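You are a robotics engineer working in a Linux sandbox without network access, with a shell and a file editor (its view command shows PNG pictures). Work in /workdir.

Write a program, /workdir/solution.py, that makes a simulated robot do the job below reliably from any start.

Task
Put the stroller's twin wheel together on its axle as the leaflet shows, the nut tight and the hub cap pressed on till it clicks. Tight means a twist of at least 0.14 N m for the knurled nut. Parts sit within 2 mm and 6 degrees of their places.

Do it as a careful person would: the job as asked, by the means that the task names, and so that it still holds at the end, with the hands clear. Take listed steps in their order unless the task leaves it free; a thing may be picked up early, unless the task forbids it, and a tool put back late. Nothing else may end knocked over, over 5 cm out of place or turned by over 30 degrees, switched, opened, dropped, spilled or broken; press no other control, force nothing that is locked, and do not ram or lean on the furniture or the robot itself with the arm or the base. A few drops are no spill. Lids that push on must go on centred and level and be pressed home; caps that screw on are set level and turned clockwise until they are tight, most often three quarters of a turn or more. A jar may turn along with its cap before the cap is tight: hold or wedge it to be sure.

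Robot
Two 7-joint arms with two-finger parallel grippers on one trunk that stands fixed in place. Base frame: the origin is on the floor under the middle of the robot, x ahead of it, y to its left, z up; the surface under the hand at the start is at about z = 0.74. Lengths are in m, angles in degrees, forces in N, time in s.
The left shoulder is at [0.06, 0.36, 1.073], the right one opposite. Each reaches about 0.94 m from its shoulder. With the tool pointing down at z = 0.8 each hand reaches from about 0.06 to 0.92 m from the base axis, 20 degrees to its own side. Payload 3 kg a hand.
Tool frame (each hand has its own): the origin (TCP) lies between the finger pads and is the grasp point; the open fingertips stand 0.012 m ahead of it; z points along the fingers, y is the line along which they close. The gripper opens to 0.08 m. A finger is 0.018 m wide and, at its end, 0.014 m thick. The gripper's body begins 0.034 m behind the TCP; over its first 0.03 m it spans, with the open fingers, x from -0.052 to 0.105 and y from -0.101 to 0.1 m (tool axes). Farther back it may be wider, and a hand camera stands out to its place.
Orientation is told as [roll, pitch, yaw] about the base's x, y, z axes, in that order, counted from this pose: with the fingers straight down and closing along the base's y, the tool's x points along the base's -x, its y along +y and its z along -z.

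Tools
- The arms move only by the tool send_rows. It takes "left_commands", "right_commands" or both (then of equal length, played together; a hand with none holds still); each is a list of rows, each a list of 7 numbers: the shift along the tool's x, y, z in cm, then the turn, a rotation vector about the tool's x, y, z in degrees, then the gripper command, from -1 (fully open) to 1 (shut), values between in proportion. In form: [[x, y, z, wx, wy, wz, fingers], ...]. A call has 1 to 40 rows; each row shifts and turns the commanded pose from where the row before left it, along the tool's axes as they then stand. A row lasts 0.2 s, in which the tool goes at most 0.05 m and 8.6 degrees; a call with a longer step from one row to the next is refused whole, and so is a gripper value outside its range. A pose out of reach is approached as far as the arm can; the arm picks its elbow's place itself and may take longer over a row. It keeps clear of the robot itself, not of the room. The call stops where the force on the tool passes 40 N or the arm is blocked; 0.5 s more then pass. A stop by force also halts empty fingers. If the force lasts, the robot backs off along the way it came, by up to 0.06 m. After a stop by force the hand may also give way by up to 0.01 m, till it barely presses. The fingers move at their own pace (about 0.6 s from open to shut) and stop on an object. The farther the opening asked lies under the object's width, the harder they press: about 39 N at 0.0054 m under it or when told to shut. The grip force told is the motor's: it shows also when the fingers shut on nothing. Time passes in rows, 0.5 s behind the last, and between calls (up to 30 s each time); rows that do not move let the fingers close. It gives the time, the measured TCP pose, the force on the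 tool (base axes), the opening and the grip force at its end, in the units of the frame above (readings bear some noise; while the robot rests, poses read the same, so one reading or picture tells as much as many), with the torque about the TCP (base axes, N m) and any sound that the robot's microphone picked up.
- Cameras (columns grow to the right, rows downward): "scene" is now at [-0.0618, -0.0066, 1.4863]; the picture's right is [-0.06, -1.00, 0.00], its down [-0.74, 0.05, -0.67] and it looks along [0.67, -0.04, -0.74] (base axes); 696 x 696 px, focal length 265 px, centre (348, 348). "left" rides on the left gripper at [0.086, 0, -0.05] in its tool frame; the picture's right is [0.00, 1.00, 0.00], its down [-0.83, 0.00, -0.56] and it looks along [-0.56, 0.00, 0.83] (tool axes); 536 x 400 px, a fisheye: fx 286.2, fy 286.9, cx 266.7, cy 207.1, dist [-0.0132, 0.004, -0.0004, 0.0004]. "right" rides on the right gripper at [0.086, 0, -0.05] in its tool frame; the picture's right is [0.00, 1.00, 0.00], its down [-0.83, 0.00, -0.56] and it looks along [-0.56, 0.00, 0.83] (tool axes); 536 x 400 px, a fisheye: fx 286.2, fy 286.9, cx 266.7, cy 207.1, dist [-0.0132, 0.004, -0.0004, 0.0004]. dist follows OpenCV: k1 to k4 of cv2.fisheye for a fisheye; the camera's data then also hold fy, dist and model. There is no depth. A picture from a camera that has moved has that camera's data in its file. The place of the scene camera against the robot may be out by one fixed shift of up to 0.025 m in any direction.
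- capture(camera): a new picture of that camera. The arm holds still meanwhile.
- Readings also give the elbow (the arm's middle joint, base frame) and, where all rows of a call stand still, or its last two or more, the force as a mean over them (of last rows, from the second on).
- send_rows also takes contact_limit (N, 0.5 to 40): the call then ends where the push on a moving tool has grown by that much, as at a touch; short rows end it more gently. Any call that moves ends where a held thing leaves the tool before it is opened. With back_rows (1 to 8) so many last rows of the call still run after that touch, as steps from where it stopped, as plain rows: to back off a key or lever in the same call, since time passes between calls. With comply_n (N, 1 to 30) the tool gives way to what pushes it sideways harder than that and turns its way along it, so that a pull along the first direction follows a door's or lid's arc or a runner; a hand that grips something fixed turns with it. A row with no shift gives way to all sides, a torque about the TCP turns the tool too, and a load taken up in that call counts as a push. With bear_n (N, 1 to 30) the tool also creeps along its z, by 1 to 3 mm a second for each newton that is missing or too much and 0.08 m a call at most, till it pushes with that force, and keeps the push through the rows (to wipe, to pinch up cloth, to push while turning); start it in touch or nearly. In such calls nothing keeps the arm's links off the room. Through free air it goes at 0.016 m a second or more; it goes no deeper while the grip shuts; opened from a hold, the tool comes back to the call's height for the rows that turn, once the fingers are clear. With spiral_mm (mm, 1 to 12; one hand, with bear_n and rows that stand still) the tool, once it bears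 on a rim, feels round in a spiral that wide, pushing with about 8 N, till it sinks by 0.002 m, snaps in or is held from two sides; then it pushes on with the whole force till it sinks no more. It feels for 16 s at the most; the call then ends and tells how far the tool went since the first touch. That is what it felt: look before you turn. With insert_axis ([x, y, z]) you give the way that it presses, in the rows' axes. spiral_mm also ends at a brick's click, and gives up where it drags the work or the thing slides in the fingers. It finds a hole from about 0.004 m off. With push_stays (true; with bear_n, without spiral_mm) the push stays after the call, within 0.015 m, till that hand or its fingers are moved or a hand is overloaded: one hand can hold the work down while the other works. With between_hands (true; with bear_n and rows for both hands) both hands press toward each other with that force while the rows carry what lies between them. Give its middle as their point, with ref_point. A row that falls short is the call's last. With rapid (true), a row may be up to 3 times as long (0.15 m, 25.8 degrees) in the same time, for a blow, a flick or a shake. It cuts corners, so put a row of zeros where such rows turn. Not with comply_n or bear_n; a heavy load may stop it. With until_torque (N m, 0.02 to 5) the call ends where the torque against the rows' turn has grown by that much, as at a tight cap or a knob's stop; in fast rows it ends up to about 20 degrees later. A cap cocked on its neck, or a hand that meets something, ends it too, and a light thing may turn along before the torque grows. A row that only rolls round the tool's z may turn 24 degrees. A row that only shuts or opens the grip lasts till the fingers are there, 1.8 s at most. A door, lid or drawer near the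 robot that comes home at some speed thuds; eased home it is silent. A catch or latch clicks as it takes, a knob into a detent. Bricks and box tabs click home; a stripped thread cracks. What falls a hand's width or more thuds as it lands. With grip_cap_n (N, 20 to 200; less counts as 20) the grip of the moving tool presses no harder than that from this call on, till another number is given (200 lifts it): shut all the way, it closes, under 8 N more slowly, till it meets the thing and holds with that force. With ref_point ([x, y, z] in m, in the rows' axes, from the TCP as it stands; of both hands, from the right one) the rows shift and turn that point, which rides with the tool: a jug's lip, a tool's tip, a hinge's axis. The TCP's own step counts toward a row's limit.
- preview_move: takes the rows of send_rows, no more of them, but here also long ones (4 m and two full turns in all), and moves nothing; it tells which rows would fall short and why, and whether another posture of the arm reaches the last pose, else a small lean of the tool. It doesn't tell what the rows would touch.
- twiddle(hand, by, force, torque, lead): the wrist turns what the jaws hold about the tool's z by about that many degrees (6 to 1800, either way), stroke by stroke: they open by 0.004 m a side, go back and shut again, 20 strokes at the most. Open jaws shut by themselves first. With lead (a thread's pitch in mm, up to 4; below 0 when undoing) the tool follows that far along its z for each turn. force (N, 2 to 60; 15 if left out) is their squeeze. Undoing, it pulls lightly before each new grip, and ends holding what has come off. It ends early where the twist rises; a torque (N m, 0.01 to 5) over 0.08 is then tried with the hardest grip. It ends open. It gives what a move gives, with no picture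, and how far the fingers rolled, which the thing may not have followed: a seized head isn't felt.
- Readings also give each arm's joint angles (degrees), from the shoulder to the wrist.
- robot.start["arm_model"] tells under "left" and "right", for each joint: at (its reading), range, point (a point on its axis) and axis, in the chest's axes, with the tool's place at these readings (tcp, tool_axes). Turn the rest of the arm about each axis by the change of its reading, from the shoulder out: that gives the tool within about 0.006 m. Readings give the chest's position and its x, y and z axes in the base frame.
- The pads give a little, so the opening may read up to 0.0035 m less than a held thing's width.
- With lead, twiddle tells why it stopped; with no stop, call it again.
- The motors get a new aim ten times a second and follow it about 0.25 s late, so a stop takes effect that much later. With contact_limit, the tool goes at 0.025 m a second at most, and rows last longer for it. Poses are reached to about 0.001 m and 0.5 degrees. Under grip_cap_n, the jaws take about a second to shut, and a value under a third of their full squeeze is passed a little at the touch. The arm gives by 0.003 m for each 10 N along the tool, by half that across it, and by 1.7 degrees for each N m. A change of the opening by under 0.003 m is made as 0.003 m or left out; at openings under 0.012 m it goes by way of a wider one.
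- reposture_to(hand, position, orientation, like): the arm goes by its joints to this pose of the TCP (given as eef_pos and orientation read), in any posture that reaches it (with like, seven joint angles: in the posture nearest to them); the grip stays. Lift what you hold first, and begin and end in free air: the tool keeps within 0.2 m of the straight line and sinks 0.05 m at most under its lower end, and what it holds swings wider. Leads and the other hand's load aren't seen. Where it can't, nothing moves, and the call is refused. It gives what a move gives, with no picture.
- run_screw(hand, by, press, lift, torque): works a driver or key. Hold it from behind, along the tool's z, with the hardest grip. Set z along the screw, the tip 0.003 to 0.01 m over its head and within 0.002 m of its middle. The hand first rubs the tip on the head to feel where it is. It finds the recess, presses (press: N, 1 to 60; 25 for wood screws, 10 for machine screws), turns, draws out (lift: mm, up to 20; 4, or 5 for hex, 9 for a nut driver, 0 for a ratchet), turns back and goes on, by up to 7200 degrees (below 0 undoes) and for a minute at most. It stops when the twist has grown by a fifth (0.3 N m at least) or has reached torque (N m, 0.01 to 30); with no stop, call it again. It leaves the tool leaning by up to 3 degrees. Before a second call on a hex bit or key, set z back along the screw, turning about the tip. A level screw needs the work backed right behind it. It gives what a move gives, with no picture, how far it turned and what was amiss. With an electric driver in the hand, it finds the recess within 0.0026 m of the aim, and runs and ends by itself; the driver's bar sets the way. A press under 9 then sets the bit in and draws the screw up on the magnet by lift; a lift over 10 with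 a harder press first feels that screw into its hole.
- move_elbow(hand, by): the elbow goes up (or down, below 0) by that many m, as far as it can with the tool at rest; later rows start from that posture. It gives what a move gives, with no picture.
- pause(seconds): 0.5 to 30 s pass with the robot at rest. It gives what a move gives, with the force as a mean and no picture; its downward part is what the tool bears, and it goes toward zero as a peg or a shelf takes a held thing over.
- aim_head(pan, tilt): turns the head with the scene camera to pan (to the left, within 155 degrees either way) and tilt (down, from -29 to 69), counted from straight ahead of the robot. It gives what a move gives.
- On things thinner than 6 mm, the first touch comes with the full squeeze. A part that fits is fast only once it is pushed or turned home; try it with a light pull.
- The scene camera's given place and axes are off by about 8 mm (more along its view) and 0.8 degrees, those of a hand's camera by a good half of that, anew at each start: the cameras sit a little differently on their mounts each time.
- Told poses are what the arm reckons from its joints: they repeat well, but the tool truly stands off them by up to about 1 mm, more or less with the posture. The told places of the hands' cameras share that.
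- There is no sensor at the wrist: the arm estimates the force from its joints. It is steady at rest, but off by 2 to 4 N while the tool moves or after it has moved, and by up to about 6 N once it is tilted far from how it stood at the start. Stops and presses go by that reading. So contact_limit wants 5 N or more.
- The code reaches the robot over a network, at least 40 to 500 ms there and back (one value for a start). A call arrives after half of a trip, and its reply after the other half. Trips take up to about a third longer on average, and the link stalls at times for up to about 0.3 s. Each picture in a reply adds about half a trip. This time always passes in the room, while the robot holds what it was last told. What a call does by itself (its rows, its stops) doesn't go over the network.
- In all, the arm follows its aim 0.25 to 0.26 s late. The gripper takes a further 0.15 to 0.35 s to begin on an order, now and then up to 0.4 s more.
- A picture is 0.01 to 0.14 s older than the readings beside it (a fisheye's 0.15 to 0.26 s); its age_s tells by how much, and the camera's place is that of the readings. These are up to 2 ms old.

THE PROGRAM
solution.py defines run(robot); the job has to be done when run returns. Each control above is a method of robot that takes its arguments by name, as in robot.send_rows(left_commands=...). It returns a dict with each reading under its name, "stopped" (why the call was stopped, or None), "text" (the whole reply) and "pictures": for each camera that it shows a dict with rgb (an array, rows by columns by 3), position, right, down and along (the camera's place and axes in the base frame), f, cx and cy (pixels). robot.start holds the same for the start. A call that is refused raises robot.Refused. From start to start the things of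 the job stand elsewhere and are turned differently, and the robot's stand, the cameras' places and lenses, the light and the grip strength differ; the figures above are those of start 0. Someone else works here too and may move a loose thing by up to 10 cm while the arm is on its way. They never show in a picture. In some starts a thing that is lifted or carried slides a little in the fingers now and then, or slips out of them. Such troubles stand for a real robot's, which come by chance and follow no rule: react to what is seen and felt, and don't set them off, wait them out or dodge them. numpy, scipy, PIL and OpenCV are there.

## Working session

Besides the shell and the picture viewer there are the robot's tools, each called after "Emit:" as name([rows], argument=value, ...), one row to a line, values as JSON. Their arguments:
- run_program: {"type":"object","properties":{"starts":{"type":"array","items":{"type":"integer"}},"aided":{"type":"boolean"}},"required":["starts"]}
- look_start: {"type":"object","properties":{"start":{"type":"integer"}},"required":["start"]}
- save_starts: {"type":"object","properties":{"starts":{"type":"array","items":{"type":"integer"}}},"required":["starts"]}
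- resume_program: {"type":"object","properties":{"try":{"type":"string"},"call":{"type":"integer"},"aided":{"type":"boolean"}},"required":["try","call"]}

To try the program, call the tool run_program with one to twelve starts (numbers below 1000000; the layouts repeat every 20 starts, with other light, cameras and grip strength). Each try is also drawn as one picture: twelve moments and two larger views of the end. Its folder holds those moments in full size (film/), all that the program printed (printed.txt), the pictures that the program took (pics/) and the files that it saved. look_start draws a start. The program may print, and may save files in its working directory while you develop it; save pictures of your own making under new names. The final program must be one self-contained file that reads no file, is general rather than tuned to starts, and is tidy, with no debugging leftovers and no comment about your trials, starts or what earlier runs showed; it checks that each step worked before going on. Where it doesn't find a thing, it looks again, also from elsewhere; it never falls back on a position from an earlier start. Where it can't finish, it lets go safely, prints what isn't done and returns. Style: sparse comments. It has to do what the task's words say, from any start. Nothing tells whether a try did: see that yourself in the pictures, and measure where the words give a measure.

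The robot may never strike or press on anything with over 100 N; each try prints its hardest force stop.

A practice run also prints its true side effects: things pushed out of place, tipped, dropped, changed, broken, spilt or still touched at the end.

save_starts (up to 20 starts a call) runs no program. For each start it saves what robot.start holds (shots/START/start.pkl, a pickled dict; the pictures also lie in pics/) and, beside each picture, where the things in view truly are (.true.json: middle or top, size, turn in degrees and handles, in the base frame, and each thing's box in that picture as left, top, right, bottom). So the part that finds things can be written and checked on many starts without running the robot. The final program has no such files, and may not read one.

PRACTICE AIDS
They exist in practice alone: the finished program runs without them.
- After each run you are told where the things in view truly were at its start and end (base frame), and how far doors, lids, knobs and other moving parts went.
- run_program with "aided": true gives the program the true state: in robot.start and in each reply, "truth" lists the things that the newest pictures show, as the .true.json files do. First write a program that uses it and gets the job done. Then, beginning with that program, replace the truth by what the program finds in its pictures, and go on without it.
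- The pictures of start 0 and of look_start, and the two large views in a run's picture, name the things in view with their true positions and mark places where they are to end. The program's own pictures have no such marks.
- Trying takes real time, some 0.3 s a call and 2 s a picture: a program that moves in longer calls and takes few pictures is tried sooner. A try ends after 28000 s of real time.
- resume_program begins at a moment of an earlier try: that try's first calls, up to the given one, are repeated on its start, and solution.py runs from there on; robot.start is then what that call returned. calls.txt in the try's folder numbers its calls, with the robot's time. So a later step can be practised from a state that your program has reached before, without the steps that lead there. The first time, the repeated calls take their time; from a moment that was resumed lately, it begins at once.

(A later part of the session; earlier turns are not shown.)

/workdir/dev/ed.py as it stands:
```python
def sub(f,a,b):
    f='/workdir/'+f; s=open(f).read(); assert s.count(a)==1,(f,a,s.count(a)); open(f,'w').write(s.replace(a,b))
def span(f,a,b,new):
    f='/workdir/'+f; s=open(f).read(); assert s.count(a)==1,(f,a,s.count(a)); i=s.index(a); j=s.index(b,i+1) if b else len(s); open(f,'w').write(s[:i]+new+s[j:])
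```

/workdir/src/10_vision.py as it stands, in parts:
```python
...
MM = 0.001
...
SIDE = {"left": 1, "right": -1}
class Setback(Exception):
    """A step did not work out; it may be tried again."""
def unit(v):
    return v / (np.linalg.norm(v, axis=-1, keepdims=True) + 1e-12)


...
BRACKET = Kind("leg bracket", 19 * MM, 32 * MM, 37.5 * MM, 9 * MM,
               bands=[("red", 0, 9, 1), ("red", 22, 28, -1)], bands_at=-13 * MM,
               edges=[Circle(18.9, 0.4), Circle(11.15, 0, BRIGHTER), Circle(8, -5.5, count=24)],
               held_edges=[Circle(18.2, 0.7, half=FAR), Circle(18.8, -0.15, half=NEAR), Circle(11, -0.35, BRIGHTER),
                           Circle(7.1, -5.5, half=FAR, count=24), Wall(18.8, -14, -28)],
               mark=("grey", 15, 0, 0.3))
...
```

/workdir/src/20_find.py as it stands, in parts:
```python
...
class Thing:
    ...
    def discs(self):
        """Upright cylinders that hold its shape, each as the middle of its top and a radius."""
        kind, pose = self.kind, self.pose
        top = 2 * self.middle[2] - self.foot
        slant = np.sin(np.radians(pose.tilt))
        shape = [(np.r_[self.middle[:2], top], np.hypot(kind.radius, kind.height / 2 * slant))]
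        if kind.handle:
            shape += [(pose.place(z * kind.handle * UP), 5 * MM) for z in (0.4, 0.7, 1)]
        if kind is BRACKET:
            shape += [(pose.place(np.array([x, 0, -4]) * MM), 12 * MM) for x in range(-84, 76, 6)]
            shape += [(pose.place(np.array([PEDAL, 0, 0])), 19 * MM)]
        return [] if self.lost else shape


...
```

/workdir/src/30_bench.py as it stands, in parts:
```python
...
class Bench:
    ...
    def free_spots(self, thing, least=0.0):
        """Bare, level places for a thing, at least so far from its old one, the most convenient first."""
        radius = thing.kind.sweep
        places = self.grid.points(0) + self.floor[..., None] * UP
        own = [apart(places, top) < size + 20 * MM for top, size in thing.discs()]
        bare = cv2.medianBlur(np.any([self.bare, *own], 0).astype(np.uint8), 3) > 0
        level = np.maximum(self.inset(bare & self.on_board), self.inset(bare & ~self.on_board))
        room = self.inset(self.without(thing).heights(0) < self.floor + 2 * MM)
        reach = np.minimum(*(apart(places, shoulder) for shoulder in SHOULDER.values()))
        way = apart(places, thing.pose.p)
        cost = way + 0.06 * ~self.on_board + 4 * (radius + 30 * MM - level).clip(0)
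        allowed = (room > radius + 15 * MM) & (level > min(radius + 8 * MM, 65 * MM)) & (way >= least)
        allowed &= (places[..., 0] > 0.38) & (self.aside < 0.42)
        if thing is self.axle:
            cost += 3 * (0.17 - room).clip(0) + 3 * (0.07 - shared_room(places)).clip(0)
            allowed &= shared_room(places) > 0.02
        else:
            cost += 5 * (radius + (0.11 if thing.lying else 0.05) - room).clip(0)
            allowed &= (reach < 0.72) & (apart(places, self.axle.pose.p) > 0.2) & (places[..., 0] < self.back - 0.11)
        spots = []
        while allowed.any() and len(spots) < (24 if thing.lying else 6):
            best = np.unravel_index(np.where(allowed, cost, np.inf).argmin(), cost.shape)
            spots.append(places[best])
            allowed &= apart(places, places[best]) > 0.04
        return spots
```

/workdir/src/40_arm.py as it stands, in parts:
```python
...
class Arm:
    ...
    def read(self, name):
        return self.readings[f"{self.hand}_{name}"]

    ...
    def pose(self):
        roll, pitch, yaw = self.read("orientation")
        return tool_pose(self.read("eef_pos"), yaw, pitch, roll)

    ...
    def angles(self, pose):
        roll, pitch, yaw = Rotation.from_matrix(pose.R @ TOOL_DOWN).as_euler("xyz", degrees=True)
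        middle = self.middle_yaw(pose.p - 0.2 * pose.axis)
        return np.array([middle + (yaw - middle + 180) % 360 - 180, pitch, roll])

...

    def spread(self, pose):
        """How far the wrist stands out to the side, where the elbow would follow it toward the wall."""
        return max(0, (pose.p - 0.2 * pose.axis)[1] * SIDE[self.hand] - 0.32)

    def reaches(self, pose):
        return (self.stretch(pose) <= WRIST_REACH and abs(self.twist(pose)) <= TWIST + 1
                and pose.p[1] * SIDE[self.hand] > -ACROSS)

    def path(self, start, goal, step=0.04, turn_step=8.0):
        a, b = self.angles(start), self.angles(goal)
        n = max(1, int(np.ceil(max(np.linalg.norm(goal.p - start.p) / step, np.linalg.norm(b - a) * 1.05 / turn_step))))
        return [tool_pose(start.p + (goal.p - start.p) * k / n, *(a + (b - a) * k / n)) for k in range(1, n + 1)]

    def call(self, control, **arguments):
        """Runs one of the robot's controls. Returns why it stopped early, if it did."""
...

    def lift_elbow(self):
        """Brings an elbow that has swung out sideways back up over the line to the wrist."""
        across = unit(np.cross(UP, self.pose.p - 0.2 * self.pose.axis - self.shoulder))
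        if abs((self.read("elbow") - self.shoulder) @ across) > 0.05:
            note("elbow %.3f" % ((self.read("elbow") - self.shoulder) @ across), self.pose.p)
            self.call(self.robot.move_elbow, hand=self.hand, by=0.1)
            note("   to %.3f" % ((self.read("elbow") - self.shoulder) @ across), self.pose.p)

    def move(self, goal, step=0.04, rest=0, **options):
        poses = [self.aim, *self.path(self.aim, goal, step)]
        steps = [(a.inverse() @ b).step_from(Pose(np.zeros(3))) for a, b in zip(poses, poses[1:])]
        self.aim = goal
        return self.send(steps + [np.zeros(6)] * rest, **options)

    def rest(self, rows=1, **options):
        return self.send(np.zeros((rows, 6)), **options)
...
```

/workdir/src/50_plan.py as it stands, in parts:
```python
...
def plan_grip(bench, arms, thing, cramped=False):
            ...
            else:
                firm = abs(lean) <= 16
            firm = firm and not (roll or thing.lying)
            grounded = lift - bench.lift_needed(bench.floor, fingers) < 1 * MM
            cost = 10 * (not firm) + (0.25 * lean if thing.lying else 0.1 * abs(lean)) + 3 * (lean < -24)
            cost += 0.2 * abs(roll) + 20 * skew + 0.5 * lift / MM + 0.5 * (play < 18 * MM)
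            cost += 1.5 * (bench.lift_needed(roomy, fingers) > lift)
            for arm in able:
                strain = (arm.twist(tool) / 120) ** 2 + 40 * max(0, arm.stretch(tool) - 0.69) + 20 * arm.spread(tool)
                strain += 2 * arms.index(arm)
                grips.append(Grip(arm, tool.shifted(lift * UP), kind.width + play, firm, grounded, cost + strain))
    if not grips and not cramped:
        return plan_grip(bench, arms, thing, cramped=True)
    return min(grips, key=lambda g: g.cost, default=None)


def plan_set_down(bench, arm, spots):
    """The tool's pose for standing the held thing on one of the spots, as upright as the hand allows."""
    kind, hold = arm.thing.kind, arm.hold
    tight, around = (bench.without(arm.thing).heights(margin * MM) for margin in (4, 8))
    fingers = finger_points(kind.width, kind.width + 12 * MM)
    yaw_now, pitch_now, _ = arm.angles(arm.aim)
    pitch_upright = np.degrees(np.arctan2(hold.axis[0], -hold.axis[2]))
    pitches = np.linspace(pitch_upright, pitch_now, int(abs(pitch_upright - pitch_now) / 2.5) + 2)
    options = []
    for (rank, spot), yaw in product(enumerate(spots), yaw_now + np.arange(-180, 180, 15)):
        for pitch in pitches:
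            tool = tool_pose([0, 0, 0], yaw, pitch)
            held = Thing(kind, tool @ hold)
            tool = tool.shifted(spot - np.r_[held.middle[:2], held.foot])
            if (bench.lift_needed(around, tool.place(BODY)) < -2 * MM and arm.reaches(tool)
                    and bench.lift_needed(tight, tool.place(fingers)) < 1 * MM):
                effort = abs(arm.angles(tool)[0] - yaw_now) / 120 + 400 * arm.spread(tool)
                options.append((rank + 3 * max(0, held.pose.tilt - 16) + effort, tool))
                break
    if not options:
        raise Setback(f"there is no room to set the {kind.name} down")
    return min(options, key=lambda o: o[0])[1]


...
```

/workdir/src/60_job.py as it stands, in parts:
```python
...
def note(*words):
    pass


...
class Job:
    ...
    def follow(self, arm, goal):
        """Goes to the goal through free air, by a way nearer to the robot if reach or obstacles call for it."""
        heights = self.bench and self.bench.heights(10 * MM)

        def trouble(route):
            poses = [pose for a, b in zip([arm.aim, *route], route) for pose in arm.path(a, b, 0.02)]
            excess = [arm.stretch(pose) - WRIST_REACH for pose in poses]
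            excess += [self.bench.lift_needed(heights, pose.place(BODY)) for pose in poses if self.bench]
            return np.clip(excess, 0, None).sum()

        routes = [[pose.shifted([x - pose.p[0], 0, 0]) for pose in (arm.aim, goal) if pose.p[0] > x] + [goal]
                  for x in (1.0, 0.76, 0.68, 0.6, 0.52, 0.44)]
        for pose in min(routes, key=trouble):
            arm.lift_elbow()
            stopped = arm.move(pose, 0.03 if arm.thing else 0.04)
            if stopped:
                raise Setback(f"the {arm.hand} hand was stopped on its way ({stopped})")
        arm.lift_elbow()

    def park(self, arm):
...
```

```bash
cd /workdir/dev && python3 - <<'E'
from ed import *
A,P,J,B,F,V=('src/'+n for n in ('40_arm.py','50_plan.py','60_job.py','30_bench.py','20_find.py','10_vision.py'))
span(A,'    def spread(self, pose):','    def reaches(','''    def strain(self, pose):
        """How awkward a low pose is. A wrist far out to the side, or in line with the forearm, swings the elbow out."""
        wrist = (pose.p - 0.2 * pose.axis - self.shoulder) * [1, 1, 0]
        bend = 115 * (np.linalg.norm(wrist) - 0.345) - np.degrees(np.arcsin(pose.axis @ unit(wrist)))
        return 0.3 * max(0, 15 - bend) + 20 * max(0, wrist[1] * SIDE[self.hand] + 0.04)

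''')
span(A,'    def lift_elbow(self):','    def move(','''    def lift_elbow(self):
        self.call(self.robot.move_elbow, hand=self.hand, by=0.1)

    def straighten(self):
        """In free air, brings an elbow that has drifted sideways back over the line to the wrist."""
        joints = np.array(self.read("joint angles"))
        if abs(joints[2]) > 15:
            wrist = self.aim.p - 0.2 * self.aim.axis - self.shoulder
            upright = np.array([-SIDE[self.hand] * np.degrees(np.arctan2(wrist[1], wrist[0])), 0])
            joints[[0, 2]] = upright + 0.3 * (upright - joints[[0, 2]])
            self.call(self.robot.reposture_to, hand=self.hand, position=self.aim.p.tolist(),
                      orientation=self.angles(self.aim)[::-1].tolist(), like=joints.tolist())
            note("   posture", np.round(self.read("joint angles")), np.round((self.pose.p - self.aim.p) / MM, 1))

''')
sub(J,'''        for pose in min(routes, key=trouble):
            arm.lift_elbow()
            stopped = arm.move(pose, 0.03 if arm.thing else 0.04)
            if stopped:
                raise Setback(f"the {arm.hand} hand was stopped on its way ({stopped})")
        arm.lift_elbow()
''','''        for waypoint in min(routes, key=trouble):
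            for leg in arm.path(arm.aim, waypoint, 0.3, 60):
                arm.straighten()
                stopped = arm.move(leg, 0.03 if arm.thing else 0.04)
                if stopped:
                    raise Setback(f"the {arm.hand} hand was stopped on its way ({stopped})")
        arm.straighten()
''')
sub(P,''' + 20 * arm.spread(tool)
''',''' + arm.strain(tool)
''')
sub(P,'400 * arm.spread(tool)','10 * arm.strain(tool)')
sub(P,'''            if kind is BRACKET:
                cost -= 3 * (tool @ arm.hold).R[1, 0]
''','''            cost += arm.strain(tool) - 3 * (kind is BRACKET) * (tool @ arm.hold).R[1, 0]
''')
sub(B,'''            cost += 5 * (radius + (0.11 if thing.lying else 0.05) - room).clip(0)
''','''            cost += 5 * (radius + (0.11 if thing.lying else 0.05) - room).clip(0) + 4 * (0.52 - reach).clip(0)
''')
E
./lg.sh 019_start2 195 296 170 | grep -v "dz "; python3 call.py 019_start2 208 209;  ./lg.sh 019_start22 205 245 170 | grep -v "dz "; ./lg.sh 019_start3 195 260 170 | grep -v "dz "
```

```text
#197 p43 axle left moved [-0.14 -0.03] share 0.94 [0.94 0.94]
#197 p43 on axle -1.2 [beari 0.718,-0.016,0.7894 t0 err -0.3,-0.5,-0.6 T0]
#197 p43 == spacer sleeve
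#203 p45 inspect [sleev 0.796,0.276,0.7610 t0 q0.76 err 0.1,-0.5,-0.0 T0]
#203 p45 grip left [-49. 0. -0.] open 0.031 firm 1 gr 0 cost 0.0 [sleev 0.796,0.276,0.7610 t0 q0.64 err 0.1,-0.5,-0.0 T0]
#207 p46 pregrasp [-0.44 0.39 -0. ] share 0.89
#209 p46 touch 4.7
#209 p46 SETBACK the fingers met something at the spacer sleeve
#216 p48 axle left moved [0.12 0.1 ] share 0.95 [0.95 0.95]
#222 p50 inspect [sleev 0.796,0.276,0.7610 t0 q0.75 err 0.1,-0.4,-0.0 T0]
#222 p50 grip left [-138. -4. 0.] open 0.031 firm 1 gr 0 cost 0.9 [sleev 0.796,0.276,0.7610 t0 q0.64 err 0.1,-0.4,-0.0 T0]
#226 p51 pregrasp [ 0.35 0.55 -0. ] share 0.58
#232 p51 took 0.0137 [sleev 0.796,0.276,0.7811 t0 err 0.4,-0.1,20.1 T0]
#240 p53 axle left moved [0.22 0.02] share 0.97 [0.97 0.97]
#240 p53 in hand [-0.7 -0. -6.8 0. -0.1 -0. ] share 0.29 [sleev 0.719,-0.015,0.8960 t0 err 0.0,-1.0,22.0 T0]
#244 p53 enter False 7.5 [1.7, 0.4, 1.5]
#246 p54 in hand [-0.1 0. -0.7 -0. -0.3 0. ] share 0.18 [sleev 0.719,-0.015,0.8679 t1 err 0.5,-0.3,21.9 T2]
#246 p54 entered? off 0.6 sunk 7.8 tilt 0.2
#246 p54 NOT ENTERED
#255 p56 axle left moved [-0.59 0.16] share 0.96 [0.96 0.96]
#255 p56 in hand [-0.1 0. -0.6 -0. -0.3 0. ] share 0.29 [sleev 0.717,-0.015,0.8890 t0 err 0.5,-0.2,22.0 T2]
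#260 p56 enter False 7.7 [1.2, 0.1, -1.2]
#262 p57 in hand [-0. -0. -0.1 -0. -0. 0. ] share 0.19 [sleev 0.718,-0.015,0.8675 t0 err 0.7,-1.3,21.5 T2]
#262 p57 entered? off 0.3 sunk 7.7 tilt 0.2
#262 p57 NOT ENTERED
#271 p59 axle left moved [-0.03 -0.12] share 0.95 [0.95 0.95]
#271 p59 in hand [-0. -0. -0.1 0. -0. -0. ] share 0.20 [sleev 0.717,-0.016,0.8887 t0 err 0.1,-0.8,21.7 T0]
#271 p59 SETBACK the spacer sleeve lies badly in the fingers
#283 p61 axle right moved [0.22 1.82] share 0.95 [0.95 0.95]
#286 p62 elbow -0.050 [ 0.72 -0.01 0.92]
#287 p62 to -0.029 [ 0.72 -0.01 0.92]
#290 p63 axle right moved [ 0.03 -0.17] share 0.94 [0.94 0.94]
#290 p63 on axle -1.8 [sleev 0.718,-0.014,0.8033 t0 err 0.6,1.3,-1.7 T0]
#290 p63 == leg bracket
208 send_rows left 3 [ 0.06 -0.01  0.    0.   -0.   -0.  ] 0.22 {} -> t306 [0.7958, 0.276, 0.7914] [0.2, 0.0, -48.8] F [0.3, -0.1, -1.1] M [0.08, 0.1, 0.08] w 0.0314  
209 send_rows left 22 [-0.   0.   2.6  0.  -0.  -0. ] 0.22 {'contact_limit': 7} -> t312 [0.7957, 0.2757, 0.7707] [0.2, 0.0, -48.8] F [0.3, 0.8, -0.4] M [-0.12, -0.02, 0.26] w 0.0311 stopped in row 22 (left hand): the force on the tool changed 
#206 p45 inspect [sleev 0.796,0.276,0.7610 t0 q0.79 err 0.2,0.4,0.0 T0]
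#206 p45 grip left [-54. 0. 0.] open 0.031 firm 1 gr 0 cost 0.0 [sleev 0.796,0.276,0.7610 t0 q0.62 err 0.2,0.4,0.0 T0]
#210 p46 pregrasp [ 0.05 0.2 -0. ] share 0.84
#217 p46 touch 4.6
#217 p46 SETBACK the fingers met something at the spacer sleeve
#224 p48 axle left moved [-0.06 0.06] share 0.96 [0.96 0.96]
#230 p50 inspect [sleev 0.796,0.276,0.7610 t0 q0.80 err 0.3,0.4,0.0 T0]
#230 p50 grip left [-141. 0. 0.] open 0.031 firm 1 gr 0 cost 0.6 [sleev 0.796,0.276,0.7610 t0 q0.62 err 0.3,0.4,0.0 T0]
#234 p51 pregrasp [0.46 0.18 0. ] share 0.57
#244 p51 took 0.0133 [sleev 0.797,0.277,0.7813 t0 err 1.1,0.9,20.3 T0]
#203 p43 axle left moved [-0.45 -0.19] share 0.96 [0.96 0.96]
#203 p43 on axle -1.0 [beari 0.667,0.036,0.7897 t0 err -0.7,0.5,-0.3 T0]
#203 p43 == spacer sleeve
#209 p45 inspect [sleev 0.873,0.257,0.7469 t89 q0.58 err -1.1,0.4,0.9 T90]
#209 p45 ROOM
#215 p47 inspect [brack 0.820,0.136,0.7660 t0 q0.66 err -1.1,0.9,-0.0 T0]
#215 p47 grip left [-23. -4. 0.] open 0.056 firm 0 gr 0 cost 13.9 [brack 0.820,0.136,0.7660 t0 q0.66 err -1.1,0.9,-0.0 T0]
#219 p48 pregrasp [-0.05 1.01 -0. ] share 0.65
#226 p48 took 0.0366 [brack 0.820,0.137,0.7858 t0 err -1.3,1.6,19.8 T0]
#230 p48 laid [-1.23 0.09 0.18] [-23. -4. 0.] [brack 0.435,0.078,0.7562 t0 err -386.3,-56.9,-9.8 T0]
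#240 p50 inspect [sleev 0.873,0.257,0.7469 t89 q0.57 err -1.2,0.2,0.9 T90]
#240 p50 SETBACK there is no room to grip the spacer sleeve
#246 p52 axle left moved [0.05 0.02] share 0.96 [0.96 0.96]
#252 p54 inspect [sleev 0.873,0.257,0.7469 t89 q0.54 err -0.9,0.2,0.9 T90]
#252 p54 ROOM
#258 p56 inspect [sleev 0.873,0.257,0.7469 t89 q0.58 err -1.1,0.1,0.9 T90]
#258 p56 SETBACK there is no room to grip the spacer sleeve
```

```bash
cd /workdir; ls; ls dev src; wc -l src/*; cat dev/build.py; cat dev/debug_tail.py
```

```text
dev
pics
runs
shots
solution.py
src
src_old
start0
dev:
_core.py
a.png
b.png
base0.py
base1.py
build.py
c.png
call.py
crop.py
data.py
debug_tail.py
drift.py
drift2.py
drift3.py
ed.py
elb2.py
elbow.py
kin.py
l0.png
l1.png
l2.png
l3.png
l4.png
l5.png
lay.py
lg.sh
m0.png
m1.png
m2.png
m3.png
m4.png
mc.py
mont.py
mont2.py
mounts.pkl
nutlog.py
nutnull.py
offline.py
press.py
replay.py
sheet.py
sol_016.py
t_cal.py
t_col.py
t_find.py
t_geo.py
t_hand.py
t_hand2.py
t_hand3.py
t_hand4.py
t_loc.py
t_peg.py
t_plan.py
t_plan2.py
t_rag.py
t_seat.py
t_seat2.py
t_spots.py
t_survey.py
vis0.py

src:
10_vision.py
20_find.py
30_bench.py
40_arm.py
50_plan.py
60_job.py
  388 src/10_vision.py
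  284 src/20_find.py
  190 src/30_bench.py
  221 src/40_arm.py
  116 src/50_plan.py
  556 src/60_job.py
 1755 total
import glob,sys,re
src='\n\n'.join(open(f).read() for f in sorted(glob.glob('/workdir/src/[0-9]*.py')))
if len(sys.argv)>1 and sys.argv[1]=='final':
    src=re.sub(r'def note\(\*words\):\n    pass\n\n\n','',src)
    src=re.sub(r'(?m)^ *note\(.*\n','',src)
else:
    src+=open('/workdir/dev/debug_tail.py').read()
compile(src,'solution.py','exec')
open('/workdir/solution.py','w').write(src)
print(len(src.splitlines()),'lines')


# ======== practice logging (not part of the final program)
import pickle as _pickle, traceback as _tb, time as _time
_S = dict(log=[], truth={}, t=0.0, n=0, lines=[])
_NAMES = {'twin wheel': 'axle wheel', 'axle wheel': 'axle wheel', 'loose wheel': 'loose wheel', 'brake ring': 'brake ring', 'washer': 'nylon washer', 'bearing': 'ball bearing',
          'spacer sleeve': 'spacer sleeve', 'leg bracket': 'leg bracket', 'knurled nut': 'knurled nut', 'hub cap': 'hub cap'}
def Held(arm, kind, hold):
    return Thing(kind, arm.pose @ hold)
def _show(x):
    if not isinstance(x, Thing):
        return str(x)
    c = x.middle if not x.kind.handle else x.pose.place(31 * MM * UP)
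    s = '[%s %.3f,%.3f,%.4f t%.0f q%.2f' % (x.kind.name.split()[-1][:5], *c, x.pose.tilt, x.score)
    ts = [t for t in _S.get('now', []) if t['name'] == _NAMES[x.kind.name]]
    if ts:
        t = min(ts, key=lambda t: np.linalg.norm(t['centre'] - c))
        s += ' err %.1f,%.1f,%.1f T%d' % (*((c - t['centre']) / MM), t['tilt'])
        if x.kind is NUT: s += ' axleyaw %s' % [t['yaw'] for t in _S['now'] if t['name'] == 'axle wheel']
    return s + ']'
def note(*w):
    np.set_printoptions(suppress=True, linewidth=200, precision=2)
    _S['lines'].append('%4.0f #%d p%d ' % (_S['t'], _S['n'], _S.get('pics', 0) - 1) + ' '.join(map(_show, w)))
class _Tap:
    def __init__(s, robot):
        s._r = robot; s.start = robot.start; s.Refused = robot.Refused
        _S['log'].append(('start', {}, robot.start))
    def __getattr__(s, name):
        f = getattr(s._r, name)
        def call(**k):
            r = f(**k); _S['n'] += 1
            _S['t'] = r.get('time_s', _S['t'])
            if name == 'capture':
                _S['pics'] = _S.get('pics', 0) + 1
                if 'truth' in r: _S['now'] = [t for t in r['truth'] if 'size' in t]
            _S['log'].append((name, k, r))
            odd = [key for key in r if 'leant' in key or 'slip' in key or ('reach' in key and name == 'send_rows')]
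            st = r.get('stopped')
            if odd or (st and 'as much as was asked' not in st and 'until_torque' not in k and 'spiral_mm' not in k): note('!!', (st or '')[:170], odd)
            if r.get('heard'): note('HEARD', r['heard'])
            return r
        return call
_run = run
def run(robot):
    t0 = _time.process_time()
    try:
        _run(_Tap(robot))
    except Exception:
        note('CRASH', _tb.format_exc()[-900:]); print(_tb.format_exc()[-600:])
    finally:
        open('log.txt', 'w').write('\n'.join(_S['lines']) + '\n')
        _pickle.dump(_S['log'], open('tap.pkl', 'wb'))
        print('cpu %.0f s; flags:' % (_time.process_time() - t0), ' | '.join(l[:110] for l in _S['lines'] if any(k in l for k in ('SETBACK', '!!', 'COAX', 'NOT ENT')))[:700], 'spirals', sum('SPIRAL' in l for l in _S['lines']))
```

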